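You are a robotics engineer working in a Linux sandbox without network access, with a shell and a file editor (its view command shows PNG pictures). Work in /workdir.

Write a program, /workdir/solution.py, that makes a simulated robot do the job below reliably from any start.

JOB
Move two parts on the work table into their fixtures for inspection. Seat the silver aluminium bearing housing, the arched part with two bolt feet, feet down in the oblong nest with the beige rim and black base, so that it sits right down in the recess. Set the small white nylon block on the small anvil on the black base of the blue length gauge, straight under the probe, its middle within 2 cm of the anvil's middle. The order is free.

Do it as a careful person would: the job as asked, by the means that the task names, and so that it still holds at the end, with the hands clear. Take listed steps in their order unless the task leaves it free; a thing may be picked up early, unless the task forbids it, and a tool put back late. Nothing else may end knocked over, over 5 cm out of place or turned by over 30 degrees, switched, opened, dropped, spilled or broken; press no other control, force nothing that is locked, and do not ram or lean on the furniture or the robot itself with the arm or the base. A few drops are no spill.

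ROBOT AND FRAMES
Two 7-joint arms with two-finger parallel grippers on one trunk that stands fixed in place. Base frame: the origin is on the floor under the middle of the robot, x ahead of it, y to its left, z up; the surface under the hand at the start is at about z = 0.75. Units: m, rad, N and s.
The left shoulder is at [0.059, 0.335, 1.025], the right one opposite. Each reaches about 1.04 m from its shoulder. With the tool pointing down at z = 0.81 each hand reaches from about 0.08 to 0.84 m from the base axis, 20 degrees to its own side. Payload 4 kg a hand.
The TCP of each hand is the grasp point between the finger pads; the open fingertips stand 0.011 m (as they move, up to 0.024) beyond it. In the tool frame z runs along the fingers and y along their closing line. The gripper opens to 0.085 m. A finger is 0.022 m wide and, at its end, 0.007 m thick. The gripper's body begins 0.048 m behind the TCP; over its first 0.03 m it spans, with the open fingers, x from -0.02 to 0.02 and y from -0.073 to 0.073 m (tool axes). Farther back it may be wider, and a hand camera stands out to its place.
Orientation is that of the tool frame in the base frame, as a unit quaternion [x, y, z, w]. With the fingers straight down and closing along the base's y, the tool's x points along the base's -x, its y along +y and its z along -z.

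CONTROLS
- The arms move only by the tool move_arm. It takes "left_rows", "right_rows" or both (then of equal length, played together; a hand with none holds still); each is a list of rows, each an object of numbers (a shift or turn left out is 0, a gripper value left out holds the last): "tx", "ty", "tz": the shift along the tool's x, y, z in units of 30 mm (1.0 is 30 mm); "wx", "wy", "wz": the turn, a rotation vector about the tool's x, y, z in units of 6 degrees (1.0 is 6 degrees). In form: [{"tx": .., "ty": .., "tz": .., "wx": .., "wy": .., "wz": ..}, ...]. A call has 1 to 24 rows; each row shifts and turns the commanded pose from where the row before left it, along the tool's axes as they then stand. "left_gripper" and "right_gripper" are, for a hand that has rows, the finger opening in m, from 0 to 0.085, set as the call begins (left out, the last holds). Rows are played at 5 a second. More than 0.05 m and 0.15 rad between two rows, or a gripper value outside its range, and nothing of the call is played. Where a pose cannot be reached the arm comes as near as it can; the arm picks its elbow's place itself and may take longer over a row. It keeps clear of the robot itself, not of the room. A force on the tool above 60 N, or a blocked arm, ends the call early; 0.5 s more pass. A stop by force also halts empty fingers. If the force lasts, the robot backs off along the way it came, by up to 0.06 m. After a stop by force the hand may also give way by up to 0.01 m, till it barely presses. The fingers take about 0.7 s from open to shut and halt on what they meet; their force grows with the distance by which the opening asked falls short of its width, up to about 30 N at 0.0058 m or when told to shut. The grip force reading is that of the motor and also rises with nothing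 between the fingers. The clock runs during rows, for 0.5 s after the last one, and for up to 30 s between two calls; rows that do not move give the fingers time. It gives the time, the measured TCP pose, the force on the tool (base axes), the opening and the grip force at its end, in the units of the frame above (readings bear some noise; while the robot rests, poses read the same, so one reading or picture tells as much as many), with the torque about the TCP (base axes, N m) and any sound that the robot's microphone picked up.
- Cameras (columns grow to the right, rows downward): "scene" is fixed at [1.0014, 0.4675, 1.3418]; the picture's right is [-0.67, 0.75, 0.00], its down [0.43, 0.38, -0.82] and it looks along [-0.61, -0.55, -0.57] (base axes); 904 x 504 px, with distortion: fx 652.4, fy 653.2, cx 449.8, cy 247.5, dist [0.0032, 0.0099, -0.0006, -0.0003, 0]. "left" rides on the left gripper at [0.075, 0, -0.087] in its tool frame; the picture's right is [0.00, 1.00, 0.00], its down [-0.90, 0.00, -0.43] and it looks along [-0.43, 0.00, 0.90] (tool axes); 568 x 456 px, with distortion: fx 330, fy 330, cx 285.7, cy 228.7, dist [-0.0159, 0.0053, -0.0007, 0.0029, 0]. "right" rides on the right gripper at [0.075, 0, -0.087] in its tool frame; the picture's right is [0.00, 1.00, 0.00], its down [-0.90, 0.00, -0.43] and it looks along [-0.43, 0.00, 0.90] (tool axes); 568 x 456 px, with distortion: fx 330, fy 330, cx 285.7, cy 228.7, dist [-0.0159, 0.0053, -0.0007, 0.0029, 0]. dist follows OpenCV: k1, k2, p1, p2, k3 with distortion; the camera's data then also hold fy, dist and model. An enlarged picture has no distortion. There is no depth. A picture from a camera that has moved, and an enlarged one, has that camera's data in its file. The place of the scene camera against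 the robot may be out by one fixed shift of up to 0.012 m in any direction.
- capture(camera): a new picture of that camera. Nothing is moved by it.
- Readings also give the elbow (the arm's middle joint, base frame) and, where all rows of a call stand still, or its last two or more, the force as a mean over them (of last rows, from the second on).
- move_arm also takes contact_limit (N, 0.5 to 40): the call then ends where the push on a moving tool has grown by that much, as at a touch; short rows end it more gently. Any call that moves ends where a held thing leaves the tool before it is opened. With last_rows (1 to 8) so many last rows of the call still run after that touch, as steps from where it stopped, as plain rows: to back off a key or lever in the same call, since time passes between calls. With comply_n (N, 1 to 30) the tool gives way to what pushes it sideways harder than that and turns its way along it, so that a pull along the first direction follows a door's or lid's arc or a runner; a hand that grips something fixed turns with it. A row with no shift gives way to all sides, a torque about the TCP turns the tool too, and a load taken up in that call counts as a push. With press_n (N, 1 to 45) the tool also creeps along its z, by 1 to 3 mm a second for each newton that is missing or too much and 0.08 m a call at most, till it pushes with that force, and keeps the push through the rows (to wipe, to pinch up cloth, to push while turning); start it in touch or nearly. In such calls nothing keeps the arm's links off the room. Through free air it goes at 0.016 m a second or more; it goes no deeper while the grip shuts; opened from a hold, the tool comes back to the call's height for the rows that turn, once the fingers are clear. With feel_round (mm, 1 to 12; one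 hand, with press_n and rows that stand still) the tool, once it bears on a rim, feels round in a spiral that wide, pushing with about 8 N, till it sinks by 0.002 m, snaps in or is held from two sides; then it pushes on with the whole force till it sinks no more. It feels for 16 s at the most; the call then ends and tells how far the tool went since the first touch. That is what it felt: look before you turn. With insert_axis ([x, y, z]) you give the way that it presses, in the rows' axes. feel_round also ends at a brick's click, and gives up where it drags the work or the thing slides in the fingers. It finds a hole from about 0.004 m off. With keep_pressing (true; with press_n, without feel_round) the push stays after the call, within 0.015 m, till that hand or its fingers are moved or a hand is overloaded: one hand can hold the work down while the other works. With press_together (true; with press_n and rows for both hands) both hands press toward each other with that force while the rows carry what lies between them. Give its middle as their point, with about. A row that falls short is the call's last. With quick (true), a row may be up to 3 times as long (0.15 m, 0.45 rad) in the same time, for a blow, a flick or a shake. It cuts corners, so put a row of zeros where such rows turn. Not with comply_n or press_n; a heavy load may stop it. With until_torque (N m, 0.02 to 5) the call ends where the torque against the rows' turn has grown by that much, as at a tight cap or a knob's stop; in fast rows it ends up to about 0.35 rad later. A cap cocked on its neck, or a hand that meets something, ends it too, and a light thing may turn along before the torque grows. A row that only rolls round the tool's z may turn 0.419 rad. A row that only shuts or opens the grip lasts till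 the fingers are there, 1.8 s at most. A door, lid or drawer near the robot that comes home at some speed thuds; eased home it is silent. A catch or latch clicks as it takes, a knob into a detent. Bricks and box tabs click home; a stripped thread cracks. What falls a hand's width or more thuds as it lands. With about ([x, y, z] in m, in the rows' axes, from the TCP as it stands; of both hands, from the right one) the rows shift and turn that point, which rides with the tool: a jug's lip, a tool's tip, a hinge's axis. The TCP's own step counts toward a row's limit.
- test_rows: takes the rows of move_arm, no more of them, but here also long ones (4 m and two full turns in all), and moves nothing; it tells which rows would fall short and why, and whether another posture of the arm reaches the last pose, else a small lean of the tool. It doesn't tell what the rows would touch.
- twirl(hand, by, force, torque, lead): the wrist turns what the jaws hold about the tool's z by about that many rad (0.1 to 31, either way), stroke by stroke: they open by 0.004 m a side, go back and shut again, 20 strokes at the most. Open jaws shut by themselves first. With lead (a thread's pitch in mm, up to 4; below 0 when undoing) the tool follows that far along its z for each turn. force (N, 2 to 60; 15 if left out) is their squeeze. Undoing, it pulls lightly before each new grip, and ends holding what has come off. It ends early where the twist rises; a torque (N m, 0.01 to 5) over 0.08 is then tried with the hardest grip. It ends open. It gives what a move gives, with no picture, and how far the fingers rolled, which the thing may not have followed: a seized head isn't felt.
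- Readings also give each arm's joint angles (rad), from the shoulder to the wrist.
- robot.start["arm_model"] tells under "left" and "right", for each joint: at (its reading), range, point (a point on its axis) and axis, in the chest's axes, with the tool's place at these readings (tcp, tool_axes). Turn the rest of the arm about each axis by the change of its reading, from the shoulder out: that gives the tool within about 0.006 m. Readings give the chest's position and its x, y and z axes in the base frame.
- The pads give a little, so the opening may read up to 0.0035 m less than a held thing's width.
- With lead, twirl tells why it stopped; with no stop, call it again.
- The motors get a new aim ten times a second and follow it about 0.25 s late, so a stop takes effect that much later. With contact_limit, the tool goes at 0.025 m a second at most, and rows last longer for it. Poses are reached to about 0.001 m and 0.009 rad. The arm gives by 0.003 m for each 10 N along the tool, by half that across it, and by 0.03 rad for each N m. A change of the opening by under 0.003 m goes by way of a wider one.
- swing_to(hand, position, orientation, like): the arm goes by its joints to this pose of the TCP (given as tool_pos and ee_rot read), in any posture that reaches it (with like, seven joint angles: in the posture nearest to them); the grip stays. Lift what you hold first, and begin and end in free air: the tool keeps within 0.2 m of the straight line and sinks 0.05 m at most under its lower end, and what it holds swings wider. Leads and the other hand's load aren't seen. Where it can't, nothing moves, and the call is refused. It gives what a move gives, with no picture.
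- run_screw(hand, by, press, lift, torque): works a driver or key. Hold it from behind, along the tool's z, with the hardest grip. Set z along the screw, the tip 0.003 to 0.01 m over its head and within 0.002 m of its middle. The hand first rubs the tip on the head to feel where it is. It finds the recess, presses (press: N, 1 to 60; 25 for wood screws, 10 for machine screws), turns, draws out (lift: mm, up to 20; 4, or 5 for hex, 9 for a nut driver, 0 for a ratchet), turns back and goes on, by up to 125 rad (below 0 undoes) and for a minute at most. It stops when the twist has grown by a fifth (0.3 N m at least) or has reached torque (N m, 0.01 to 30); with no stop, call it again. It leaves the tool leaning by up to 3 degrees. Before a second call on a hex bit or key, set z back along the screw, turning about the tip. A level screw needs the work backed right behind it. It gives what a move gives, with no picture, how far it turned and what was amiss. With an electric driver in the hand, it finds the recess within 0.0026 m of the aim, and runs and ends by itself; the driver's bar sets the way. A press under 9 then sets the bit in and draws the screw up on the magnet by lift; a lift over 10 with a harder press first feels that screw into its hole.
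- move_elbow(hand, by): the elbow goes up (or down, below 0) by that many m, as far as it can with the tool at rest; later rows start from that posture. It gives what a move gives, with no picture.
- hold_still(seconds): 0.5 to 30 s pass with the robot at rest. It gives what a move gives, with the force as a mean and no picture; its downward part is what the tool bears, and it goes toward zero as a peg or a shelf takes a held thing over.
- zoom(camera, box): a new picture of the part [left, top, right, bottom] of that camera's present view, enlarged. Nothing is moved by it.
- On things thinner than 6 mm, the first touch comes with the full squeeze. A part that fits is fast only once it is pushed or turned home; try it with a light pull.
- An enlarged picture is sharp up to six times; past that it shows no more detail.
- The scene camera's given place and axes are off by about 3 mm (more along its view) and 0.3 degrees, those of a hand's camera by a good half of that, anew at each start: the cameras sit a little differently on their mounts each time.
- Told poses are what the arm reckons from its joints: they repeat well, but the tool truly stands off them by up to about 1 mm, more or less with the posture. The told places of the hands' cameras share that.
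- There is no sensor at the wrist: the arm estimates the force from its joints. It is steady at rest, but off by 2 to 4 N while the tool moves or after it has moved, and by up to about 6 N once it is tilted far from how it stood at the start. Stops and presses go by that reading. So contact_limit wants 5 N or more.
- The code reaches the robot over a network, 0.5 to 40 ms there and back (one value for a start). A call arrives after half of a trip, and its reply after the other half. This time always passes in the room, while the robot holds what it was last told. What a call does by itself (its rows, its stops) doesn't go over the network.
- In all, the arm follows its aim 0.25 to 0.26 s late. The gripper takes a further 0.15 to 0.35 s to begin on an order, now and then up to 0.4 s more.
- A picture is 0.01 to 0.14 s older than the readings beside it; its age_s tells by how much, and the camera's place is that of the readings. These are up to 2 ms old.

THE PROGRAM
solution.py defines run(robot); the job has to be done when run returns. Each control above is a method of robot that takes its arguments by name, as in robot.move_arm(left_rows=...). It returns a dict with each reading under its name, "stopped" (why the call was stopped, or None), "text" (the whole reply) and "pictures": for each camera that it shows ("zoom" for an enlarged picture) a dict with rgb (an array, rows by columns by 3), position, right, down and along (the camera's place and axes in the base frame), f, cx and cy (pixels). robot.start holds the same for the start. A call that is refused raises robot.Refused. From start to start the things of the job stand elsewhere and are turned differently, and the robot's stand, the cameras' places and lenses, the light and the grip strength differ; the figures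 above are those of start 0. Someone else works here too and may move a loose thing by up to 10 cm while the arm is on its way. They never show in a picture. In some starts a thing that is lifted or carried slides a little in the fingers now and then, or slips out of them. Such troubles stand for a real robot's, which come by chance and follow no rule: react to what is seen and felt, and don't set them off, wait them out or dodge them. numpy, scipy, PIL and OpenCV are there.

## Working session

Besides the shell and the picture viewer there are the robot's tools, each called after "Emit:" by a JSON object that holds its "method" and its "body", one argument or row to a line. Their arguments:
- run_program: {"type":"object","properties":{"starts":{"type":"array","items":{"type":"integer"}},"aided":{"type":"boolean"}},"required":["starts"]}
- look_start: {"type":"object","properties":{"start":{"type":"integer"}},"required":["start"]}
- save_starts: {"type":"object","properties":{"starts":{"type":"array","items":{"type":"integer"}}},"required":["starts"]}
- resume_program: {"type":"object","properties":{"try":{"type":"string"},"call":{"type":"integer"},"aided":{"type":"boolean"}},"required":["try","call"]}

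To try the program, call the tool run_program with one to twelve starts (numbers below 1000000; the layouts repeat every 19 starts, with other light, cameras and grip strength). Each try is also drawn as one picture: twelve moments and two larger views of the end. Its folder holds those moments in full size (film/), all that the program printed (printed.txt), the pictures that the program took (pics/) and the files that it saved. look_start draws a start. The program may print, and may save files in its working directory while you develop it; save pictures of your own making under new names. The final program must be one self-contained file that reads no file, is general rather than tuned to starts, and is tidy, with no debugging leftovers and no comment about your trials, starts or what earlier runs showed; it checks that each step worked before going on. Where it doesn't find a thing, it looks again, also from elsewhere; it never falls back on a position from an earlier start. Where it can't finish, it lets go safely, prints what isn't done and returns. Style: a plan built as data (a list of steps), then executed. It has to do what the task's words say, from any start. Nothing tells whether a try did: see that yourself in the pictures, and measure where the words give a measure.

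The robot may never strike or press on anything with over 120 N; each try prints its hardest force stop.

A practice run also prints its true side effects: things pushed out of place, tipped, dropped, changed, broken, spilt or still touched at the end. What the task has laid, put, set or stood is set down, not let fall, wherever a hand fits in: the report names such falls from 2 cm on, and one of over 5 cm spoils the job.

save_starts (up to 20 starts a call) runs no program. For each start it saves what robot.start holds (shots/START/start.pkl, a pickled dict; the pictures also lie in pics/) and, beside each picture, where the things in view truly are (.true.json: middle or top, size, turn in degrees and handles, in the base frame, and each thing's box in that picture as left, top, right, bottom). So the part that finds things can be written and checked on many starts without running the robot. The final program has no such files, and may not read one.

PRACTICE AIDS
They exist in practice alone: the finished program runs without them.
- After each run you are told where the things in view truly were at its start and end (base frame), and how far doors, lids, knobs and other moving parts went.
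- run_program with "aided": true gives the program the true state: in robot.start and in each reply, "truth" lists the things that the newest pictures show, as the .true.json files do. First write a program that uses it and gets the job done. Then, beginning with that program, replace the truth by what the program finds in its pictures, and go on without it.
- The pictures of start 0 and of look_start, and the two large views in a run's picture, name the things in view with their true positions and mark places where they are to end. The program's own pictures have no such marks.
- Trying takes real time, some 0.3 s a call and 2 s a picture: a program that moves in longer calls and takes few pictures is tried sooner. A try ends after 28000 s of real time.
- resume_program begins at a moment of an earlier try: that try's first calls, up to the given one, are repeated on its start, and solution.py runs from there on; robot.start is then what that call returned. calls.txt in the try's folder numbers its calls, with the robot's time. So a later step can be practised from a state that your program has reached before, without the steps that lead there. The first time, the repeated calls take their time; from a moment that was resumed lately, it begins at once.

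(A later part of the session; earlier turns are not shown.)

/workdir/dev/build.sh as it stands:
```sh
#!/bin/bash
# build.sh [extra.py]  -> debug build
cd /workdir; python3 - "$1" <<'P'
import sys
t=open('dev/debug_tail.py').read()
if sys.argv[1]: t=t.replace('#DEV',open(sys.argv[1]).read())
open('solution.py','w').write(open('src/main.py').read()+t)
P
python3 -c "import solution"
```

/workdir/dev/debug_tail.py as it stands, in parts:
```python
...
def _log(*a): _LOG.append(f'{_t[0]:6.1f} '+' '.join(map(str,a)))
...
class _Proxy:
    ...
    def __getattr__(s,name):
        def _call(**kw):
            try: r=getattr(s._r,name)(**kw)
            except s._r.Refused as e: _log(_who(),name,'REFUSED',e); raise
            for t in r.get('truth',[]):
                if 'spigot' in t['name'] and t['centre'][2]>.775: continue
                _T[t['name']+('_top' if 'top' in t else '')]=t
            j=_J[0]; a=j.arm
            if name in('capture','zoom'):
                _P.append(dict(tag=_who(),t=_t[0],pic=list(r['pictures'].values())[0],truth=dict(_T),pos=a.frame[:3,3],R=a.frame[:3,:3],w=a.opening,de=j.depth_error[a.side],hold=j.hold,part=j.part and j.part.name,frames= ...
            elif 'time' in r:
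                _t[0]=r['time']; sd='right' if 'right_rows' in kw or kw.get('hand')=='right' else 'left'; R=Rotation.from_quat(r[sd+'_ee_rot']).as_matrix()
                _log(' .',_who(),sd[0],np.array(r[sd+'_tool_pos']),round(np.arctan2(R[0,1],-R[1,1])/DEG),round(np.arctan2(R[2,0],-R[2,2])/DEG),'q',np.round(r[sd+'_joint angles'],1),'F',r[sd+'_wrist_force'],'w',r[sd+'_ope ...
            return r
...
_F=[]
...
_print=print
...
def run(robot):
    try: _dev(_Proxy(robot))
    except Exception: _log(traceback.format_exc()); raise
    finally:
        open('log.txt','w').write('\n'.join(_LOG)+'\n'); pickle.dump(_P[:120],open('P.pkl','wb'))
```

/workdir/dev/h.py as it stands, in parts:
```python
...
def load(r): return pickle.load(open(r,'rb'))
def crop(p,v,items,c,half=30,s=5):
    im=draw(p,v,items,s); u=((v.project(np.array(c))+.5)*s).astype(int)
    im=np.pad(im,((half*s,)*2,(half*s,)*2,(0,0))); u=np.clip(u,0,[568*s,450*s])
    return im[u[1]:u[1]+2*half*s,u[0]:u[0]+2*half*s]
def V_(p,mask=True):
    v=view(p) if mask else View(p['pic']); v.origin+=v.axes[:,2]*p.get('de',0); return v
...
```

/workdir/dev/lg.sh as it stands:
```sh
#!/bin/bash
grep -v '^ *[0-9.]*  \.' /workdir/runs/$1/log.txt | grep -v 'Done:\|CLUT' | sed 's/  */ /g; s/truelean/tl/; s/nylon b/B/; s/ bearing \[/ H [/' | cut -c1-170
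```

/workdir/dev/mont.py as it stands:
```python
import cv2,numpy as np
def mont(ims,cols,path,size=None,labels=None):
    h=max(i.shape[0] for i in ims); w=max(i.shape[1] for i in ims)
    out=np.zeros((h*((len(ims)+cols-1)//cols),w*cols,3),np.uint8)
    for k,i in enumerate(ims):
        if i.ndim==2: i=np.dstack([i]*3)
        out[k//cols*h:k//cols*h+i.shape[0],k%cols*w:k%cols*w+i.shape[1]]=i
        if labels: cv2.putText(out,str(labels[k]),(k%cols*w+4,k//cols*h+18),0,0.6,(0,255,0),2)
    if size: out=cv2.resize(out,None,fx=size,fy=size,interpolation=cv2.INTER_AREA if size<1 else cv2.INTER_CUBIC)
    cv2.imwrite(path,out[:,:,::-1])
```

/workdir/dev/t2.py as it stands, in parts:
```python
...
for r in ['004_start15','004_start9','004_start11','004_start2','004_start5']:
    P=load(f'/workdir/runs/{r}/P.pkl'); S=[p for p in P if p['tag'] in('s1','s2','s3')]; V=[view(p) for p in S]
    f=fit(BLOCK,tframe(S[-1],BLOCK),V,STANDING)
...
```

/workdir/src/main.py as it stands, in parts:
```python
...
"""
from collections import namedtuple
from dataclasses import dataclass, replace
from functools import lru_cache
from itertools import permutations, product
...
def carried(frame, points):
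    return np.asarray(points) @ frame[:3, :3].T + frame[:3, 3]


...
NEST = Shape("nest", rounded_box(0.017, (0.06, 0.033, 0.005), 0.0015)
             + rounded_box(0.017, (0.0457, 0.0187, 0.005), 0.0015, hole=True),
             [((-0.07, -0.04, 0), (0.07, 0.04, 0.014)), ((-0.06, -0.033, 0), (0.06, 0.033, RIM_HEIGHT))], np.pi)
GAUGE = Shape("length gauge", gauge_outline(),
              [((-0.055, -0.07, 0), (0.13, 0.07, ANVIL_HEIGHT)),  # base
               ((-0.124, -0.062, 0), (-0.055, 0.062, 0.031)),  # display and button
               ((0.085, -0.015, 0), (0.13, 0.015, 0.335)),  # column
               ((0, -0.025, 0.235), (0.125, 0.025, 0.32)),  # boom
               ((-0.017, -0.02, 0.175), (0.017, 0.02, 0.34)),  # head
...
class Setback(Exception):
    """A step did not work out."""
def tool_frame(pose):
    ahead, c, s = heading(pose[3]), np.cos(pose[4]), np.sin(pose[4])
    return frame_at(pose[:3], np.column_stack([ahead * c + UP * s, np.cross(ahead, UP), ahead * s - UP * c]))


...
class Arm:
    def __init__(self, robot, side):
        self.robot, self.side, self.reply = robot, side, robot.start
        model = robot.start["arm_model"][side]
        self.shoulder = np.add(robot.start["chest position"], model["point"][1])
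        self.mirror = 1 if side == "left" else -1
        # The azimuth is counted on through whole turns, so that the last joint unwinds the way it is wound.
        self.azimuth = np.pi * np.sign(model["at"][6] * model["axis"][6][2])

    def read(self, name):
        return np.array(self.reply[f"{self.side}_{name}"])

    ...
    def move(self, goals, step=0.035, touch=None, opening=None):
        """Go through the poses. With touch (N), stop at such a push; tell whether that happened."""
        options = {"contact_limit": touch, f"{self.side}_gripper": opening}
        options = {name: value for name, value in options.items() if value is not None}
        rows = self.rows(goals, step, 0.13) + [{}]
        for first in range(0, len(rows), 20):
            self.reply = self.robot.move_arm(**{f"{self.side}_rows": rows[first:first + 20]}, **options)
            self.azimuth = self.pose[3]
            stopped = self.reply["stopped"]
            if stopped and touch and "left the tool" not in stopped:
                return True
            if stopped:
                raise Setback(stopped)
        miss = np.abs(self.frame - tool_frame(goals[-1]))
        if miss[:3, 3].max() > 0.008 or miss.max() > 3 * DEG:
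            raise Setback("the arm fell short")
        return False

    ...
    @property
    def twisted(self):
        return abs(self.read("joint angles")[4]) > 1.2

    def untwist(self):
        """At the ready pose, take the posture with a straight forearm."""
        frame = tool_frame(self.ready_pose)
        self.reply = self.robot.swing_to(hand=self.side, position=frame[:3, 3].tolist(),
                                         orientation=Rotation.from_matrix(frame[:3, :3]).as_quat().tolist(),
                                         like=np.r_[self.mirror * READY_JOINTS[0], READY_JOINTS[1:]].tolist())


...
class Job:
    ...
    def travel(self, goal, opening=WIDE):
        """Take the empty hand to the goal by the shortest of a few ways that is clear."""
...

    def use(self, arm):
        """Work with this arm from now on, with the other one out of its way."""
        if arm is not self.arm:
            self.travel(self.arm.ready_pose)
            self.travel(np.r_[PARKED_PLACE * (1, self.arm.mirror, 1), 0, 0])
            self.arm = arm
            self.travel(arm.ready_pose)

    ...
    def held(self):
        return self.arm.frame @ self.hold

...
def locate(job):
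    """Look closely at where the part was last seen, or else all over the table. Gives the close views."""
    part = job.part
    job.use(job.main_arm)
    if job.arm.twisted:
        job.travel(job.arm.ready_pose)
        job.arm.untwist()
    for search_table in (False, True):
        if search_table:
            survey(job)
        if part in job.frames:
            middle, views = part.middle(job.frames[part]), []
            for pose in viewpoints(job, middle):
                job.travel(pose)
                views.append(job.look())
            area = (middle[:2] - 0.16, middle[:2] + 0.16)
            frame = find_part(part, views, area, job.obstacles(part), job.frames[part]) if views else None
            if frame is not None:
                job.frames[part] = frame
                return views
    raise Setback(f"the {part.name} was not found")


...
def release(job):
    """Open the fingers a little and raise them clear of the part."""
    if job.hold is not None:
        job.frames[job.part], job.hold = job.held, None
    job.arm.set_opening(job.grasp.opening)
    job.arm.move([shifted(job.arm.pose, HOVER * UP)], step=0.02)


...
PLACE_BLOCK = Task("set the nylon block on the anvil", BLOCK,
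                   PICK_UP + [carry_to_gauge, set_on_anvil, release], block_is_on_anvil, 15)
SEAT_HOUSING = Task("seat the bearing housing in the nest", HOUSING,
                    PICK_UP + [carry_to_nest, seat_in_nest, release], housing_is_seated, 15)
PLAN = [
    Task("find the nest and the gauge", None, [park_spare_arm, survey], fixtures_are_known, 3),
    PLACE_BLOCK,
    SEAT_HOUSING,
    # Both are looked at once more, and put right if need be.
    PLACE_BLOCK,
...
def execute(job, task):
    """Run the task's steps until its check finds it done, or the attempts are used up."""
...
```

```bash
cd /workdir && for r in runs/0{09,10}*; do echo -n "${r#runs/} "; grep 'MISS\|feel_down' $r/log.txt | tail -4 | sed 's/.*MISS//; s/ m .*//; s/.*feel_down.*F/FEEL/; s/ w 0.0[0-9]*//; s/  */ /g' | cut -c1-50 | tr '\n' ' '; echo; done; grep -B8 -A4 feel_down runs/009_start1/log.txt | sed 's/  */ /g' | cut -c1-220; grep -h OFFSET runs/0{09,10}*/log.txt | sed 's/[][]/ /g' | awk '$3*$3+$4*$4<400 && $5<20 {print $5, $6, sqrt($3*$3+$4*$4)}' | sort -n | awk '{printf "%s/%s/%.1f  ", $1,$2,$3}'
```

```text
009_start0  [-0.06 -0.76 12.04 0.33 0.43]  [0.12 0.28 6.84 0.48 1.33] FEEL [1.0, 0.5, -0.2] stopped in row 2 (left hand)  [-0.3 0.68 -0.11 -0.12 0.72] 
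009_start1  [ 0.11 0.15 10.55 0.46 0.72]  [0.07 0.49 6.08 0.41 1.13] FEEL [-6.6, 0.9, 9.5]   [-0.07 0.33 0.11 0.39 0.57] 
009_start11  [ 66.44 267.58 32.55 72.01 -0.93]  [-1.6 0.71 31.79 0.02 -1.07]  [-0.09 0.28 11.64 0.37 0.62]  [0.03 0.3 0.74 0. 0.4 ] 
009_start16  [ 1.08 360.86 32.1 67.8 -0.69]  [-0.66 -1.25 30.23 0.35 0.76]  [-0.01 0.53 13.56 -0.31 0.36]  [ 0.11 0.24 0.05 -0.21 0.23] 
009_start3  [-0.36 0.08 12.93 0.29 0.1 ]  [-0.05 -0.17 6.74 0.12 0.23] FEEL [-7.8, 0.2, 6.8]   [ 0.95 0.47 0.2 -0.38 0.76] 
009_start9  [ 0.68 0.67 13.12 -0.04 0.26]  [0.27 0.95 9. 0.11 0.38] FEEL [2.8, -2.0, -0.8] stopped in row 2 (left hand  [-0.26 0.06 0.07 0.12 0.16] 
010_start10  [ 0.33 0.5 11.91 0.08 0.34]  [0.37 0.08 8.91 0.1 0.37] FEEL [-1.0, -0.2, 0.3] stopped in row 2 (left hand  [-0.06 0.52 -0.12 -0.03 0.63] 
010_start12  [-55.79 319.09 31.8 21.24 -0.62]  [ 1.58 0.23 32.2 0.4 -0.11]  [-0.14 0.07 11.99 -0.08 0.39]  [-0.03 -0.15 -0.39 -0.1 0.14] 
010_start13  [-0.23 -0.46 12.75 -0.19 0.1 ]  [ 0.35 -0.75 8.67 -0.2 0.17] FEEL [1.6, -1.6, -0.9] stopped in row 2 (left hand  [-0.46 0.12 -0.27 0.24 0.19] 
010_start14  [-0.18 -0.45 9.79 0.79 0.73]  [-0.04 0.04 6.42 0.81 1.38] FEEL [-0.1, 4.0, -0.3] stopped in row 2 (left hand  [-0.05 -0.27 -0.71 0.09 -0.18] 
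010_start15  [-53.93 181.16 31.93 -13.25 0.08]  [ 0.85 -2.86 33.83 0.01 -1.34]  [-0.13 0.57 13.73 0.23 0.23]  [ 0.22 0.06 -0.3 -0.04 0.37] 
010_start17  [ 0.46 0.09 13.36 -0.18 0.17]  [ 1.07 0.16 8.88 -0.35 0.3 ] FEEL [-1.8, -0.9, -0.4] stopped in row 2 (left han  [-0.27 0.1 -0.21 0.16 0.12] 
010_start18  [ 0.27 0.17 12.91 -0.08 0.44]  [ 0.22 0.09 8.84 -0.04 0.41] FEEL [-1.5, -0.5, -2.1] stopped in row 2 (left han  [-1.08 0.4 0.25 0.11 0.53] 
010_start2  [-64.25 150.05 31.75 -9.45 0.29]  [ 0.55 -1.28 34.57 0.11 -0.83]  [-0.16 -0.81 12.03 0.28 0.44]  [ 0.07 -0.17 -0.12 0.15 0.14] 
010_start5  [ 0.1 -0.49 12.41 0.01 0.34]  [ 0.01 -0.35 8.89 -0.1 0.49] FEEL [1.5, 2.6, -1.6] stopped in row 2 (left hand)  [-0.36 0.74 -0.03 0.37 0.87] 
010_start6  [-0.64 5.62 26.44 0.16 10.13]  [ 0.25 -1.45 8.73 0.13 1.2 ]  [ 0.1 -0.01 12.48 -0.02 0.1 ]  [-0.02 -0.32 0.32 0.1 -0.03] 
010_start7  [-91.15 327.71 31.63 103.64 -0.33]  [-2.36 5.56 27.2 0.14 11.25]  [ 0.23 -0.68 12.68 0.12 0.05]  [ 0.06 0.15 0.05 -0.11 0.9 ] 
010_start8  [-0.03 -0.19 12.89 -0.24 0.24]  [ 0.26 0.23 8.75 -0.23 0.35] FEEL [2.6, -1.4, -0.3] stopped in row 2 (left hand  [-1.14 0.46 0.32 0.14 0.57] 
 84.7 . seat_in_nest/line_up_with_nest l [ 0.631 -0.013 0.819] -90 32 q [-0.2 1.3 -1.2 1.2 0.8 0.9 0.8] F [-0.6, 0.9, 0.4] w 0.0359 
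 85.6 . seat_in_nest/line_up_with_nest l [ 0.631 -0.013 0.82 ] -90 32 q [-0.2 1.3 -1.2 1.2 0.8 0.9 0.8] F [0.5, 1.0, 1.1] w 0.0359 
 86.6 . seat_in_nest/line_up_with_nest l [ 0.631 -0.013 0.819] -90 32 q [-0.2 1.3 -1.2 1.2 0.8 0.9 0.8] F [-1.1, 0.6, -0.5] w 0.0359 
 86.6 HOLD #22 slid 2.8 lt 31.3 bearing [ 0.631 -0.019 0.796] yaw -89.8 lean 0.8 ERR [ 0.5 1. -2.7] truelean 2 m []
 86.6 MISS [ 0.11 0.15 10.55 0.46 0.72] m [0.94]
 89.2 . seat_in_nest l [ 0.63 -0.012 0.815] -90 32 q [-0.2 1.3 -1.2 1.2 0.8 0.9 0.8] F [0.0, 1.3, -0.8] w 0.0359 stopped in row 10 (left hand): the force on the tool changed
 89.2 HOLD #23 slid 0.4 lt 31.0 bearing [ 0.63 -0.019 0.792] yaw -89.8 lean 1.1 ERR [ 0.5 1.2 -1.9] truelean 3 m []
 89.2 MISS [0.07 0.49 6.08 0.41 1.13] m [0.94]
 107.0 . seat_in_nest/feel_down l [ 0.63 -0.014 0.806] -89 32 q [-0.2 1.3 -1.2 1.2 0.7 0.9 0.8] F [-6.6, 0.9, 9.5] w 0.0359 
 107.0 HOLD #24 slid 2.6 lt 31.5 bearing [ 0.63 -0.019 0.786] yaw -89.8 lean 0.6 ERR [ 0.4 1.3 -1.1] truelean 0 m []
 107.0 MISS [-0.07 0.33 0.11 0.39 0.57] m [0.94]
 109.6 . release/set_opening l [ 0.63 -0.014 0.806] -89 32 q [-0.2 1.3 -1.2 1.2 0.7 0.9 0.8] F [-0.2, 1.2, 2.3] w 0.0575 
 111.0 . release l [ 0.633 -0.011 0.852] -89 32 q [-0.2 1.2 -1.2 1.2 0.7 0.9 0.8] F [0.3, 1.0, 2.9] w 0.0575 
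10.3/0.3/0.3  10.6/0.6/0.2  10.7/0.1/0.4  10.7/0.3/0.2  10.9/0.4/0.1  10.9/0.4/0.2  10.9/0.5/0.2  10.9/0.6/0.1  10.9/0.6/0.1  10.9/0.7/0.1  10.9/0.7/0.3  10.9/1.2/0.2  11./0.2/0.0  11.1/0.5/0.2  11.1/0.7/0.1  11.1/0.7/0.1  11.1/1.2/0.5  11.2/0.1/0.0  11.2/0.7/0.1  11.3/0.6/0.2  11.3/0.7/0.2  11.4/0.7/0.2  11.4/0.9/0.2  11.4/0.9/0.3  11.4/1.0/0.1  11.4/1.2/0.2  11.4/1.4/0.3  11.5/0.4/0.2  11.5/1.1/0.2  11.5/1.1/0.2  11.5/1.2/0.2  11.6/1.0/0.2  11.6/1.2/0.5  11.7/1.3/0.2  12.5/2.3/0.7  12.7/1.4/0.6  
```

```bash
cd /workdir && python3 - <<'P'
s=open('src/main.py').read()
s=s.replace('''from collections import namedtuple
''','''from collections import namedtuple
from contextlib import suppress
''')
s=s.replace('''        self.mirror = 1 if side == "left" else -1
''','''        self.mirror = 1 if side == "left" else -1
        self.fell_short = False
''')
s=s.replace('''            raise Setback("the arm fell short")''','''            self.fell_short = True
            raise Setback("the arm fell short")''')
s=s.replace('''    def twisted(self):
        return abs(self.read("joint angles")[4]) > 1.2
''','''    def twisted(self):
        return self.fell_short or abs(self.read("joint angles")[4]) > 1.2
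''')
s=s.replace('''        frame = tool_frame(self.ready_pose)
        self.reply =''','''        frame, self.fell_short = tool_frame(self.ready_pose), False
        self.reply =''')
s=s.replace('''    if job.arm.twisted:
        job.travel(job.arm.ready_pose)
        job.arm.untwist()
''','''    job.straighten_arm()
''')
s=s.replace('''    def use(self, arm):''','''    def straighten_arm(self):
        if self.arm.twisted:
            with suppress(Setback):
                self.travel(self.arm.ready_pose)
            with suppress(self.robot.Refused):
                if np.linalg.norm((self.arm.pose - self.arm.ready_pose)[:3]) < 0.1:
                    self.arm.untwist()

    def use(self, arm):''')
open('src/main.py','w').write(s)
t=open('dev/debug_tail.py').read()
t=t.replace("'F',r[sd+'_wrist_force']","'ez',round(r[sd+'_elbow'][2],2),'F',r[sd+'_wrist_force']")
t=t.replace("_P[:120]","_P[:220]")
open('dev/debug_tail.py','w').write(t)
P
cat > dev/x_drop.py <<'E'
def print(*a): _log('PRINT',*a,f'#{len(_P)-1}',[round(float(r.match),2) for t,r in _F[-3:]])
def _dev(robot):
    job=Job(robot); execute(job,PLAN[0]); rng=np.random.default_rng(int(abs(robot.start['left_tool_pos'][0])*1e4)); U=rng.uniform
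    def injector(fix,queue):
        def inject(job):
            if queue:
                xy=queue.pop(0); p=job.arm.pose; p[:2]+=(carried(job.frames[fix],(*xy,0))-job.held[:3,3])[:2]
                job.arm.move([p],step=.02); release(job); raise Setback(f'INJECTED {np.round(xy,3)}')
        return inject
    s=np.sign(job.frames[NEST][1,0])
    qb=[(.007,U(.068,.085)),(.005,U(.03,.066)),(0,U(.018,.03)),(U(-.035,-.01),U(.085,.12))]
    qh=[(s*U(.055,.1),0),(s*U(.004,.05),U(-.004,.004)),(s*U(.02,.08),s*U(.03,.045))]
    for task,inj,k in ((PLACE_BLOCK,injector(GAUGE,qb),5),(SEAT_HOUSING,injector(NEST,qh),5)):
        r=execute(job,task._replace(steps=task.steps[:k]+[inj]+task.steps[k:],attempts=12)); _log('RESULT',r); _print('RESULT',r,len(qb),len(qh))
E
dev/build.sh dev/x_drop.py
```

```text
(no output)
```

Emit:
{"method": "run_program", "body": {
  "starts": [12,13,16,5],
  "aided": true
}}

```text
start 12: the program ran to its end; ended at 575 s after 391 calls; force stops 0; side effects: nylon block tipped; picture: runs/011_start12/film.png
truly, at the start (base frame, m): aluminium bearing housing middle [0.578, 0.3, 0.775], turned 112.0 degrees; housing nest top [0.63, -0.02, 0.762], turned -90.0 degrees; housing nest middle [0.63, -0.02, 0.761], turned -90.0 degrees; white nylon block middle [0.885, 0.221, 0.758], turned 151.0 degrees; gauge anvil top [0.7, -0.185, 0.785], turned -90.0 degrees; gauge probe middle [0.7, -0.185, 0.975], slid to 0.0 (shut 0.0, open 0.11); white measure button middle [0.606, -0.22, 0.776], slid to -0.0 (shut 0.0, open 0.004); green wheel button middle [0.615, -0.345, 0.814], slid to -0.0 (shut 0.0, open 0.004); red stop button middle [0.615, -0.4, 0.814], slid to -0.0 (shut 0.0, open 0.004); rusty spigot middle [0.73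, 0.297, 0.765], turned -90.0 degrees; blue cycle button middle [0.615, -0.455, 0.814], slid to -0.0 (shut 0.0, open 0.004); steel spigot middle [0.72, 0.087, 0.765], turned -90.0 degrees; yellow reset button middle [0.674, -0.455, 0.814], slid to -0.0 (shut 0.0, open 0.004); hatch switch middle [0.615, -0.525, 0.822], turned to 0.0 degrees (shut 0.0, open 90.0)
truly, at the end (base frame, m): aluminium bearing housing middle [0.52, 0.058, 0.768], turned 99.0 degrees; housing nest top [0.63, -0.02, 0.762], turned -90.0 degrees; housing nest middle [0.63, -0.02, 0.761], turned -90.0 degrees; white nylon block middle [0.7, -0.186, 0.793], turned -124.0 degrees; gauge anvil top [0.7, -0.185, 0.785], turned -90.0 degrees; steel spigot middle [0.72, 0.087, 0.765], turned -90.0 degrees; gauge probe middle [0.7, -0.185, 0.975], slid to 0.0 (shut 0.0, open 0.11); white measure button middle [0.606, -0.22, 0.776], slid to -0.0 (shut 0.0, open 0.004); blue cycle button middle [0.615, -0.455, 0.814], slid to -0.0 (shut 0.0, open 0.004); hatch switch middle [0.615, -0.525, 0.822], turned to 0.0 degrees (shut 0.0, open 90.0); red stop button middle [0.615, -0.4, 0.814], slid to -0.0 (shut 0.0, open 0.004); green wheel button middle [0.615, -0.345, 0.814], slid to -0.0 (shut 0.0, open 0.004); chuck switch middle [0.615, -0.605, 0.822], turned to 0.0 degrees (shut 0.0, open 90.0); rusty spigot middle [0.73, 0.297, 0.765], turned -90.0 degrees
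truly, parts that move: gauge probe slides from 0 (shut) to 110 (open) mm: 0 at the start, 0 to 0 on the way, 0 at the end; white measure button slides from 0 (shut) to 4 (open) mm: -0 at the start, -0 to -0 on the way, -0 at the end; green wheel button slides from 0 (shut) to 4 (open) mm: -0 at the start, -0 to -0 on the way, -0 at the end; red stop button slides from 0 (shut) to 4 (open) mm: -0 at the start, -0 to -0 on the way, -0 at the end; blue cycle button slides from 0 (shut) to 4 (open) mm: -0 at the start, -0 to -0 on the way, -0 at the end; yellow reset button slides from 0 (shut) to 4 (open) mm: -0 at the start, -0 to -0 on the way, -0 at the end; hatch switch turns from 0 (shut) to 90 (open) degrees: 0 at the start, 0 to 0 on the way, 0 at the end; chuck switch turns from 0 (shut) to 90 (open) degrees: 0 at the start, 0 to 0 on the way, 0 at the end
RESULT True 0 3
RESULT False 0 0

start 13: the program ran to its end; ended at 331 s after 216 calls; force stops 0; side effects: nylon block tipped; picture: runs/011_start13/film.png
truly, at the start (base frame, m): aluminium bearing housing middle [0.564, 0.25, 0.775], turned 104.0 degrees; housing nest top [0.63, -0.02, 0.762], turned -90.0 degrees; housing nest middle [0.63, -0.02, 0.761], turned -90.0 degrees; white nylon block middle [0.914, 0.136, 0.758], turned 81.0 degrees; gauge anvil top [0.7, -0.185, 0.785], turned -90.0 degrees; gauge probe middle [0.7, -0.185, 0.975], slid to 0.0 (shut 0.0, open 0.11); white measure button middle [0.606, -0.22, 0.776], slid to -0.0 (shut 0.0, open 0.004); green wheel button middle [0.615, -0.345, 0.814], slid to -0.0 (shut 0.0, open 0.004); rusty spigot middle [0.73, 0.298, 0.765], turned -90.0 degrees; steel spigot middle [0.72, 0.088, 0.765], turned -90.0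 degrees; red stop button middle [0.615, -0.4, 0.814], slid to -0.0 (shut 0.0, open 0.004); blue cycle button middle [0.615, -0.455, 0.814], slid to -0.0 (shut 0.0, open 0.004)
truly, at the end (base frame, m): aluminium bearing housing middle [0.63, -0.02, 0.787], turned 90.0 degrees; housing nest top [0.63, -0.02, 0.762], turned -90.0 degrees; housing nest middle [0.63, -0.02, 0.761], turned -90.0 degrees; white nylon block middle [0.703, -0.185, 0.793], turned 56.0 degrees; gauge anvil top [0.7, -0.185, 0.785], turned -90.0 degrees; gauge probe middle [0.7, -0.185, 0.975], slid to 0.0 (shut 0.0, open 0.11); white measure button middle [0.606, -0.22, 0.776], slid to -0.0 (shut 0.0, open 0.004); steel spigot middle [0.72, 0.088, 0.765], turned -90.0 degrees; green wheel button middle [0.615, -0.345, 0.814], slid to -0.0 (shut 0.0, open 0.004); blue cycle button middle [0.615, -0.455, 0.814], slid to -0.0 (shut 0.0, open 0.004); hatch switch middle [0.615, -0.525, 0.822], turned to 0.0 degrees (shut 0.0, open 90.0); chuck switch middle [0.615, -0.605, 0.822], turned to 0.0 degrees (shut 0.0, open 90.0); rusty spigot middle [0.73, 0.298, 0.765], turned -90.0 degrees; third table drawer middle [0.42, -0.324, 0.63], slid to 0.0 (shut 0.0, open 0.34); yellow reset button middle [0.674, -0.455, 0.814], slid to -0.0 (shut 0.0, open 0.004)
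truly, parts that move: gauge probe slides from 0 (shut) to 110 (open) mm: 0 at the start, 0 to 0 on the way, 0 at the end; white measure button slides from 0 (shut) to 4 (open) mm: -0 at the start, -0 to -0 on the way, -0 at the end; green wheel button slides from 0 (shut) to 4 (open) mm: -0 at the start, -0 to -0 on the way, -0 at the end; red stop button slides from 0 (shut) to 4 (open) mm: -0 at the start, -0 to -0 on the way, -0 at the end; blue cycle button slides from 0 (shut) to 4 (open) mm: -0 at the start, -0 to -0 on the way, -0 at the end; hatch switch turns from 0 (shut) to 90 (open) degrees: 0 at the start, 0 to 0 on the way, 0 at the end; chuck switch turns from 0 (shut) to 90 (open) degrees: 0 at the start, 0 to 0 on the way, 0 at the end; yellow reset button slides from 0 (shut) to 4 (open) mm: -0 at the start, -0 to -0 on the way, -0 at the end
RESULT True 0 3
RESULT True 0 0

start 16: the program ran to its end; ended at 488 s after 292 calls; force stops 0; side effects: none; picture: runs/011_start16/film.png
truly, at the start (base frame, m): aluminium bearing housing middle [0.587, 0.145, 0.775], turned 157.0 degrees; housing nest top [0.58, -0.22, 0.762], turned -90.0 degrees; housing nest middle [0.58, -0.22, 0.761], turned -90.0 degrees; white nylon block middle [0.955, 0.005, 0.758], turned 99.0 degrees; gauge anvil top [0.65, -0.385, 0.785], turned -90.0 degrees; gauge probe middle [0.65, -0.385, 0.975], slid to 0.0 (shut 0.0, open 0.11); rusty spigot middle [0.68, 0.05, 0.765], turned -90.0 degrees; white measure button middle [0.556, -0.42, 0.776], slid to -0.0 (shut 0.0, open 0.004); green wheel button middle [0.565, -0.545, 0.814], slid to -0.0 (shut 0.0, open 0.004); steel spigot middle [0.67, -0.16, 0.765], turned -90.0 degrees; steel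 spigot middle [0.722, 0.325, 0.783], turned -90.0 degrees; red stop button middle [0.565, -0.6, 0.814], slid to -0.0 (shut 0.0, open 0.004); brass spigot middle [0.79, 0.325, 0.783], turned -90.0 degrees; steel spigot middle [0.722, 0.397, 0.783], turned -90.0 degrees; blue cycle button middle [0.565, -0.655, 0.814], slid to -0.0 (shut 0.0, open 0.004); parts pallet middle [0.822, 0.325, 0.765], turned -90.0 degrees
truly, at the end (base frame, m): aluminium bearing housing middle [0.58, -0.22, 0.787], turned 90.0 degrees; housing nest top [0.58, -0.22, 0.762], turned -90.0 degrees; housing nest middle [0.58, -0.22, 0.761], turned -90.0 degrees; white nylon block middle [0.65, -0.387, 0.793], turned -33.0 degrees; gauge anvil top [0.65, -0.385, 0.785], turned -90.0 degrees; gauge probe middle [0.65, -0.385, 0.975], slid to 0.0 (shut 0.0, open 0.11); steel spigot middle [0.67, -0.16, 0.765], turned -90.0 degrees; white measure button middle [0.556, -0.42, 0.776], slid to -0.0 (shut 0.0, open 0.004); rusty spigot middle [0.68, 0.05, 0.765], turned -90.0 degrees; second table drawer middle [0.37, -0.027, 0.63], slid to 0.0 (shut 0.0, open 0.34); red stop button middle [0.565, -0.6, 0.814], slid to -0.0 (shut 0.0, open 0.004); blue cycle button middle [0.565, -0.655, 0.814], slid to -0.0 (shut 0.0, open 0.004); third table drawer middle [0.37, -0.524, 0.63], slid to 0.0 (shut 0.0, open 0.34); hatch switch middle [0.565, -0.725, 0.822], turned to 0.0 degrees (shut 0.0, open 90.0); yellow reset button middle [0.624, -0.655, 0.814], slid to -0.0 (shut 0.0, open 0.004)
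truly, parts that move: gauge probe slides from 0 (shut) to 110 (open) mm: 0 at the start, 0 to 0 on the way, 0 at the end; white measure button slides from 0 (shut) to 4 (open) mm: -0 at the start, -0 to -0 on the way, -0 at the end; green wheel button slides from 0 (shut) to 4 (open) mm: -0 at the start, -0 to -0 on the way, -0 at the end; red stop button slides from 0 (shut) to 4 (open) mm: -0 at the start, -0 to -0 on the way, -0 at the end; blue cycle button slides from 0 (shut) to 4 (open) mm: -0 at the start, -0 to -0 on the way, -0 at the end; hatch switch turns from 0 (shut) to 90 (open) degrees: 0 at the start, 0 to 0 on the way, 0 at the end; yellow reset button slides from 0 (shut) to 4 (open) mm: -0 at the start, -0 to -0 on the way, -0 at the end; main switch turns from 0 (shut) to 90 (open) degrees: 90 at the start, 90 to 90 on the way, 90 at the end
RESULT True 0 3
RESULT True 0 0

start 5: the program ran to its end; ended at 321 s after 214 calls; force stops 0; side effects: none; picture: runs/011_start5/film.png
truly, at the start (base frame, m): aluminium bearing housing middle [0.664, 0.183, 0.775], turned -79.0 degrees; housing nest top [0.68, -0.02, 0.762], turned -90.0 degrees; housing nest middle [0.68, -0.02, 0.761], turned -90.0 degrees; white nylon block middle [0.91, -0.011, 0.758], turned 110.0 degrees; gauge anvil top [0.75, -0.185, 0.785], turned -90.0 degrees; gauge probe middle [0.75, -0.185, 0.975], slid to 0.0 (shut 0.0, open 0.11); white measure button middle [0.656, -0.22, 0.776], slid to -0.0 (shut 0.0, open 0.004); green wheel button middle [0.665, -0.345, 0.814], slid to -0.0 (shut 0.0, open 0.004); second table drawer middle [0.47, 0.173, 0.63], slid to 0.0 (shut 0.0, open 0.34); steel spigot middle [0.816, 0.14, 0.765], turned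 -90.0 degrees; rusty spigot middle [0.826, 0.35, 0.765], turned -90.0 degrees; blue cycle button middle [0.665, -0.455, 0.814], slid to -0.0 (shut 0.0, open 0.004)
truly, at the end (base frame, m): aluminium bearing housing middle [0.68, -0.02, 0.787], turned -90.0 degrees; housing nest top [0.68, -0.02, 0.762], turned -90.0 degrees; housing nest middle [0.68, -0.02, 0.761], turned -90.0 degrees; white nylon block middle [0.75, -0.184, 0.793], turned 57.0 degrees; gauge anvil top [0.75, -0.185, 0.785], turned -90.0 degrees; gauge probe middle [0.75, -0.185, 0.975], slid to 0.0 (shut 0.0, open 0.11); white measure button middle [0.656, -0.22, 0.776], slid to -0.0 (shut 0.0, open 0.004); steel spigot middle [0.816, 0.14, 0.765], turned -90.0 degrees; green wheel button middle [0.665, -0.345, 0.814], slid to -0.0 (shut 0.0, open 0.004); third table drawer middle [0.47, -0.324, 0.63], slid to 0.0 (shut 0.0, open 0.34); hatch switch middle [0.665, -0.525, 0.822], turned to 0.0 degrees (shut 0.0, open 90.0); yellow reset button middle [0.724, -0.455, 0.814], slid to -0.0 (shut 0.0, open 0.004)
truly, parts that move: gauge probe slides from 0 (shut) to 110 (open) mm: 0 at the start, 0 to 0 on the way, 0 at the end; white measure button slides from 0 (shut) to 4 (open) mm: -0 at the start, -0 to -0 on the way, -0 at the end; green wheel button slides from 0 (shut) to 4 (open) mm: -0 at the start, -0 to -0 on the way, -0 at the end; second table drawer slides from 0 (shut) to 340 (open) mm: 0 at the start, 0 to 0 on the way, 0 at the end; blue cycle button slides from 0 (shut) to 4 (open) mm: -0 at the start, -0 to -0 on the way, -0 at the end; hatch switch turns from 0 (shut) to 90 (open) degrees: 0 at the start, 0 to 0 on the way, 0 at the end; red stop button slides from 0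 (shut) to 4 (open) mm: -0 at the start, -0 to -0 on the way, -0 at the end; yellow reset button slides from 0 (shut) to 4 (open) mm: -0 at the start, -0 to -0 on the way, -0 at the end
RESULT True 0 3
RESULT True 0 0
```

```bash
cd /workdir && cat > dev/lg2.sh <<'E'
#!/bin/bash
/workdir/dev/lg.sh $1 | grep 'FIND\|PRINT\|RESULT' | sed 's/Trying to se[^:]*: //; s/PRINT //; s/FIND //; s/ m0 [0-9.]*//; s/ yaw [-0-9.]*//; s/ top \[\([0-9.]*\),.*/ \1/; s/\(INJECTED.*\) #.*/\1/; s/ERR//; s/the bearing housing/H/' | cut -c1-105
E
chmod +x dev/lg2.sh; for s in 12 13; do dev/lg2.sh 011_start$s | tail -n +4 | head -38; echo; done
```

```text
 50.6 stopped in row 12 (left hand): the held thing left the tool; the commanded pose is now the measured
 59.8 #11 B [0.826 0.092 0.758] lean 0.0  [ 0.7 -2.2 0. ] tl 0 n6 0.98
 75.7 INJECTED [0.007 0.071]
 79.1 #18 B [ 0.721 -0.099 0.772] lean 82.1  [-0.1 -3.4 0.7] tl 90 n41 0.75
 94.2 the block has to be grasped anew to pass under the probe #22 []
 110.9 #25 B [0.537 0.101 0.757] lean 8.2  [ 0.3 -3.1 -0.8] tl 0 m [0.96]
 128.4 INJECTED [0.005 0.053]
 132.2 #32 B [ 0.703 -0.136 0.793] lean 3.3  [-0.8 -3.1 -0.3] tl 0 m [0.96]
 147.7 INJECTED [0. 0.027]
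 153.2 #39 B [ 0.698 -0.163 0.792] lean 8.5  [-1. -3.2 -0.6] tl 0 m [0.97]
 168.2 INJECTED [-0.035 0.093]
 171.6 #46 B [ 0.703 -0.096 0.771] lean 90.0  [-0.6 -3.6 -0.2] tl 90 n36 0.98
 185.0 the block has to be grasped anew to pass under the probe #50 []
 201.1 #53 B [0.501 0.034 0.757] lean 6.7  [-0.4 -3.4 -0.8] tl 180 n6 0.95
 222.9 the nylon block met something on the way down #62 []
 237.5 #65 B [ 0.8 -0.045 0.758] lean 0.0  [ 0.6 -3.6 -3. ] tl 172 m [0.93]
 260.6 #73 B [ 0.699 -0.189 0.792] lean 2.1  [-0.5 -3.3 -0.9] tl 180 m [0.93]
 260.6 RESULT True
 265.6 #75 H [0.579 0.298 0.775] lean 0.0  [ 1.1 -2.5 0. ] tl 0 m [0.98]
 268.6 H is no longer where it was #76 [0.0]
 272.7 #78 H [0.653 0.324 0.775] lean 0.0  [ 1.3 -2.1 0. ] tl 0 n7 0.98
 285.3 stopped in row 10 (left hand): the held thing left the tool; the commanded pose is now the measure
 294.9 #84 H [0.633 0.26 0.775] lean 0.0  [ 0.5 -2.4 0. ] tl 0 n6 0.98
 309.0 stopped in row 18 (left hand): the held thing left the tool; the commanded pose is now the measure
 318.4 #90 H [0.561 0.01 0.775] lean 0.0  [-0.4 -3.5 0. ] tl 0 n6 0.98
 327.9 stopped in row 5 (left hand): the held thing left the tool; the commanded pose is now the measured
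 337.0 #95 H [0.56 0.006 0.775] lean 0.0  [ 0.7 -3. 0. ] tl 0 n6 0.98
 352.6 INJECTED [0.064 0. ]
 356.9 #102 H [0.637 0.065 0.786] lean 6.9  [ 0. -7. -2.3] tl 18 n6 0.86
 367.2 stopped in row 4 (left hand): the held thing left the tool; the commanded pose is now the measured
 376.8 #107 H [0.634 0.067 0.788] lean 18.5  [-0. -2.2 -0.1] tl 18 m [0.98]
 393.2 INJECTED [ 0.015 -0.002]
 397.3 #114 H [ 0.635 -0.01 0.796] lean 0.1  [-0.2 -3.2 -1.3] tl 0 n6 0.98
 407.8 the fingers don't hold H by its sides #118 []
 417.1 #120 H [ 0.572 -0.025 0.775] lean 118.9  [-1.3 -3.1 -3.4] tl 121 n36 0.98
 440.8 the housing has to be grasped anew to go into the nest #124 []
 466.5 #127 H [ 0.506 -0.017 0.775] lean 0.0  [ 0.5 -3.9 0. ] tl 0 n6 0.98
 483.5 INJECTED [0.067 0.045]

 56.3 INJECTED [0.007 0.07 ]
 60.1 #12 None n41 0.7
 77.5 #16 H [0.567 0.251 0.775] lean 0.0  [2.9 1.4 0. ] tl 0 m [0.98]
 77.5 #16 B [ 0.735 -0.087 0.766] lean 88.4  [ 3.5 1.8 -0.7] tl 90 n41 0.92
 112.2 #18 B [ 0.734 -0.088 0.766] lean 88.4  [ 2.5 0.8 -0.5] tl 90 m [0.98]
 121.9 the block has to be grasped anew to pass under the probe #22 []
 138.9 #25 B [0.555 0.109 0.758] lean 10.8  [2. 0.7 0.2] tl 0 m [0.98]
 157.4 INJECTED [0.005 0.051]
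 161.6 #32 B [ 0.708 -0.134 0.792] lean 1.8  [ 2.8 1.1 -0.6] tl 0 m [0.98]
 177.6 INJECTED [0. 0.024]
 183.3 #39 B [ 0.704 -0.161 0.794] lean 12.5  [2.5 0.5 1.3] tl 0 m [0.93]
 198.5 INJECTED [-0.033 0.107]
 202.1 #46 B [ 0.731 -0.074 0.758] lean 0.0  [2.3 0.6 0. ] tl 180 n6 0.94
 228.2 #54 B [ 0.705 -0.185 0.793] lean 2.5  [ 1.9 0.2 -0.2] tl 180 m [0.89]
 228.2 RESULT True
 232.7 #56 H [0.566 0.251 0.775] lean 0.0  [2.2 1. 0. ] tl 0 m [0.98]
 235.8 H is no longer where it was #57 [0.0]
 240.0 #59 H [0.477 0.208 0.775] lean 0.0  [2.3 0.7 0. ] tl 0 n7 0.98
 258.9 INJECTED [0.099 0. ]
 263.1 #66 H [0.65 0.084 0.786] lean 14.2  [ 2.3 1.3 -0.1] tl 15 n6 0.98
 280.6 INJECTED [ 0.029 -0.002]
 284.8 #73 H [0.639 0.012 0.796] lean 0.3  [ 2.5 1. -0.8] tl 0 m [0.98]
 300.2 INJECTED [0.078 0.035]
 304.4 #80 H [0.6 0.081 0.785] lean 16.6  [ 2.4 0.9 -2.2] tl 16 n6 0.98
 331.4 #90 H [ 0.632 -0.019 0.785] lean 0.9  [ 2.3 0.6 -2.3] tl 0 m [0.98]
 331.4 RESULT True
```

```bash
cd /workdir && for s in 16 5; do dev/lg2.sh 011_start$s | tail -n +4| head -40; echo; done; grep -ho 'ez [0-9.]*' runs/011*/log.txt | sort | uniq -c | head -3
```

```text
 55.7 INJECTED [0.007 0.077]
 60.5 #12 None n41 0.72
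 78.9 #16 H [0.586 0.146 0.775] lean 0.0  [-1.1 1.3 0. ] tl 0 m [0.99]
 78.9 #16 B [ 0.638 -0.297 0.772] lean 89.9  [-1.5 2.2 1.1] tl 90 n36 0.98
 113.8 #18 B [ 0.638 -0.297 0.773] lean 89.8  [-2.5 1.9 2.1] tl 90 m [0.98]
 125.0 the block has to be grasped anew to pass under the probe #22 []
 142.6 #25 B [ 0.446 -0.036 0.76 ] lean 9.9  [-1.7 1.9 2.2] tl 0 m [0.95]
 160.7 INJECTED [0.005 0.06 ]
 164.7 #32 B [ 0.681 -0.29 0.776] lean 82.3  [-5.4 0.1 8.6] tl 90 n41 0.73
 173.9 the nylon block is no longer where it was #34 [0.46]
 179.8 #36 B [ 0.683 -0.289 0.768] lean 90.3  [-3.1 0.8 0.8] tl 90 n42 0.97
 205.9 the block has to be grasped anew to pass under the probe #40 []
 233.6 #43 B [ 0.472 -0.262 0.76 ] lean 11.9  [-2.7 2.1 2.3] tl 0 m [0.96]
 249.3 INJECTED [0. 0.025]
 252.5 #50 B [ 0.65 -0.36 0.795] lean 1.2  [-3.4 2.3 1.8] tl 0 m [0.97]
 267.1 INJECTED [-0.014 0.088]
 270.6 #57 B [ 0.668 -0.293 0.761] lean 7.4  [-2.5 1.8 1.5] tl 8 n6 0.92
 290.7 the block has to be grasped anew to pass under the probe #61 []
 318.2 #64 B [ 0.822 -0.237 0.758] lean 0.0  [-2.2 0.3 0. ] tl 0 m [0.98]
 344.2 #72 B [ 0.647 -0.385 0.797] lean 3.0  [-2.9 2.2 3.5] tl 0 m [0.96]
 344.2 RESULT True
 349.8 #74 H [0.585 0.145 0.775] lean 0.0  [-2.3 0.2 0. ] tl 0 m [0.98]
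 367.7 INJECTED [0.086 0. ]
 371.4 #81 H [ 0.584 -0.112 0.788] lean 16.5  [-3.1 1.7 1.5] tl 15 n6 0.98
 386.9 INJECTED [0.049 0.003]
 391.4 #88 H [ 0.573 -0.176 0.8 ] lean 1.2  [-3. 1.6 2.6] tl 0 m [0.96]
 406.9 INJECTED [0.041 0.035]
 410.9 #95 H [ 0.48 -0.175 0.768] lean 89.0  [-2.8 1.1 -0.3] tl 90 n31 0.97
 434.2 the housing has to be grasped anew to go into the nest #99 []
 460.9 #102 H [ 0.474 -0.186 0.775] lean 0.0  [-2.5 1.8 0. ] tl 0 m [0.98]
 488.2 #112 H [ 0.578 -0.219 0.786] lean 0.2  [-2.2 1.4 -1.1] tl 0 m [0.96]
 488.2 RESULT True

 55.1 INJECTED [0.007 0.076]
 60.4 #12 B [ 0.775 -0.08 0.758] lean 0.0  [-0.2 2.7 0. ] tl 180 n6 0.93
 65.8 the nylon block is no longer where it was #13 [0.11]
 86.1 #15 B [ 0.838 -0.078 0.758] lean 0.0  [-0.7 2.7 0. ] tl 180 n7 0.89
 106.6 INJECTED [0.005 0.034]
 111.2 #22 B [ 0.752 -0.146 0.794] lean 8.7  [-0.6 2.8 0.8] tl 180 m [0.93]
 127.0 INJECTED [0. 0.025]
 132.8 #29 B [ 0.751 -0.154 0.794] lean 7.4  [-0.5 2.4 0.5] tl 180 m [0.91]
 148.2 INJECTED [-0.023 0.091]
 151.7 #36 B [ 0.746 -0.083 0.758] lean 0.0  [-0.7 3. 0. ] tl 0 n6 0.93
 181.5 #44 B [ 0.749 -0.181 0.793] lean 0.9  [-1. 2.6 -0.2] tl 0 m [0.88]
 181.5 RESULT True
 185.7 #46 H [0.663 0.185 0.775] lean 0.0  [-1.4 2.2 0. ] tl 0 m [0.98]
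 202.8 INJECTED [0.062 0. ]
 206.9 #53 H [0.705 0.089 0.786] lean 15.5  [-1.1 2.8 0.1] tl 15 n11 0.96
 223.1 INJECTED [ 0.035 -0.001]
 227.4 #60 H [0.665 0.007 0.795] lean 0.7  [-0.7 3. -1.7] tl 0 n6 0.98
 242.6 INJECTED [0.041 0.037]
 246.7 #67 H [0.604 0.011 0.767] lean 87.3  [-1.9 2.9 -1.1] tl 90 n31 0.93
 268.6 the housing has to be grasped anew to go into the nest #71 []
 294.2 #74 H [ 0.573 -0.034 0.775] lean 0.0  [-0.7 2.2 0. ] tl 0 m [0.98]
 321.0 #84 H [ 0.679 -0.018 0.785] lean 0.7  [-0.7 1.9 -1.5] tl 0 m [0.88]
 321.0 RESULT True

      2 ez 0.96
      2 ez 0.97
      2 ez 0.98
```

```bash
cd /workdir && dev/lg.sh 011_start12 | awk '$1>483' | head -14 | cut -c1-150; cat > dev/t_flip.py <<'E'
from h import *
ims=[]
for r,ids in (('011_start13',(4,7,8,45,46,48,49,54)),('011_start5',(4,7,8,14,15,17,18,22))):
    P=load(f'/workdir/runs/{r}/P.pkl')
    for i in ids:
        p=P[i]; v=V_(p,False); t=p['truth']['white nylon block']; p['pic']['rgb']=(p['pic']['rgb']/1.3)
        im=crop(p,v,[],t['centre'],half=75 if p['pos'][2]<.8 else 37,s=2 if p['pos'][2]<.8 else 4); im=cv2.resize(im,(300,300))
        cv2.putText(im,f"{i} tl{t.get('tilt')}",(3,15),0,.5,(255,0,0)); ims.append(im)
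cv2.imwrite('/workdir/dev/o.png',np.vstack([np.hstack(ims[k:k+4]) for k in range(0,16,4)])[...,::-1])
E
cd dev; python3 t_flip.py
```

```text
 483.5 PRINT Trying to seat the bearing housing in the nest: INJECTED [0.067 0.045] #132 []
 487.6 FIND #134 H [0.535 0.053 0.766] yaw -84.2 lean 86.8 ERR [-1.2 -3.2 -2. ] tl 90 m0 0.22 n31 top [0.98, 0.47, 0.46]
 487.6 OFFSET [78. 70.5 15.6] 86.8 m [0.95]
 504.9 TRACK #135 [1.7 2.7 0. ] m [0.86]
 507.7 TRACK #136 [ 0. -0.1 0. ] m [0.65]
 509.8 HOLD #137 slid 4.2 lt -29.1 H [0.535 0.055 0.77 ] yaw -84.8 lean 89.0 ERR [-0.8 -0.3 2.3] tl 90 m0 0.86 n28 top [0.86, 0.85, 0.85]
 512.5 PRINT Trying to seat the bearing housing in the nest: stopped in row 4 (right hand): the held thing left the tool; the commanded pose is now th
 532.3 FIND #139 H [0.528 0.052 0.766] yaw -83.6 lean 88.7 ERR [ 0.2 -3.5 -2.4] tl 90 m0 0.19 n31 top [0.94, 0.47, 0.46]
 532.3 OFFSET [77.4 77. 16.5] 88.7 m [0.97]
 549.0 TRACK #140 [0.2 2.8 0. ] m [0.88]
 551.8 TRACK #141 [-0.3 0.2 0. ] m [0.78]
 553.6 HOLD #142 slid 3.7 lt -30.2 H [0.529 0.054 0.769] yaw -83.8 lean 90.0 ERR [-0.2 -0.3 1.5] tl 90 m0 0.83 n28 top [0.83, 0.82, 0.82]
 556.2 PRINT Trying to seat the bearing housing in the nest: stopped in row 4 (right hand): the held thing left the tool; the commanded pose is now th
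 574.9 FIND #144 H [0.52 0.055 0.765] yaw -80.1 lean 89.4 ERR [ 0.2 -2.9 -3. ] tl 90 m0 0.17 n31 top [0.95, 0.48, 0.47]
```

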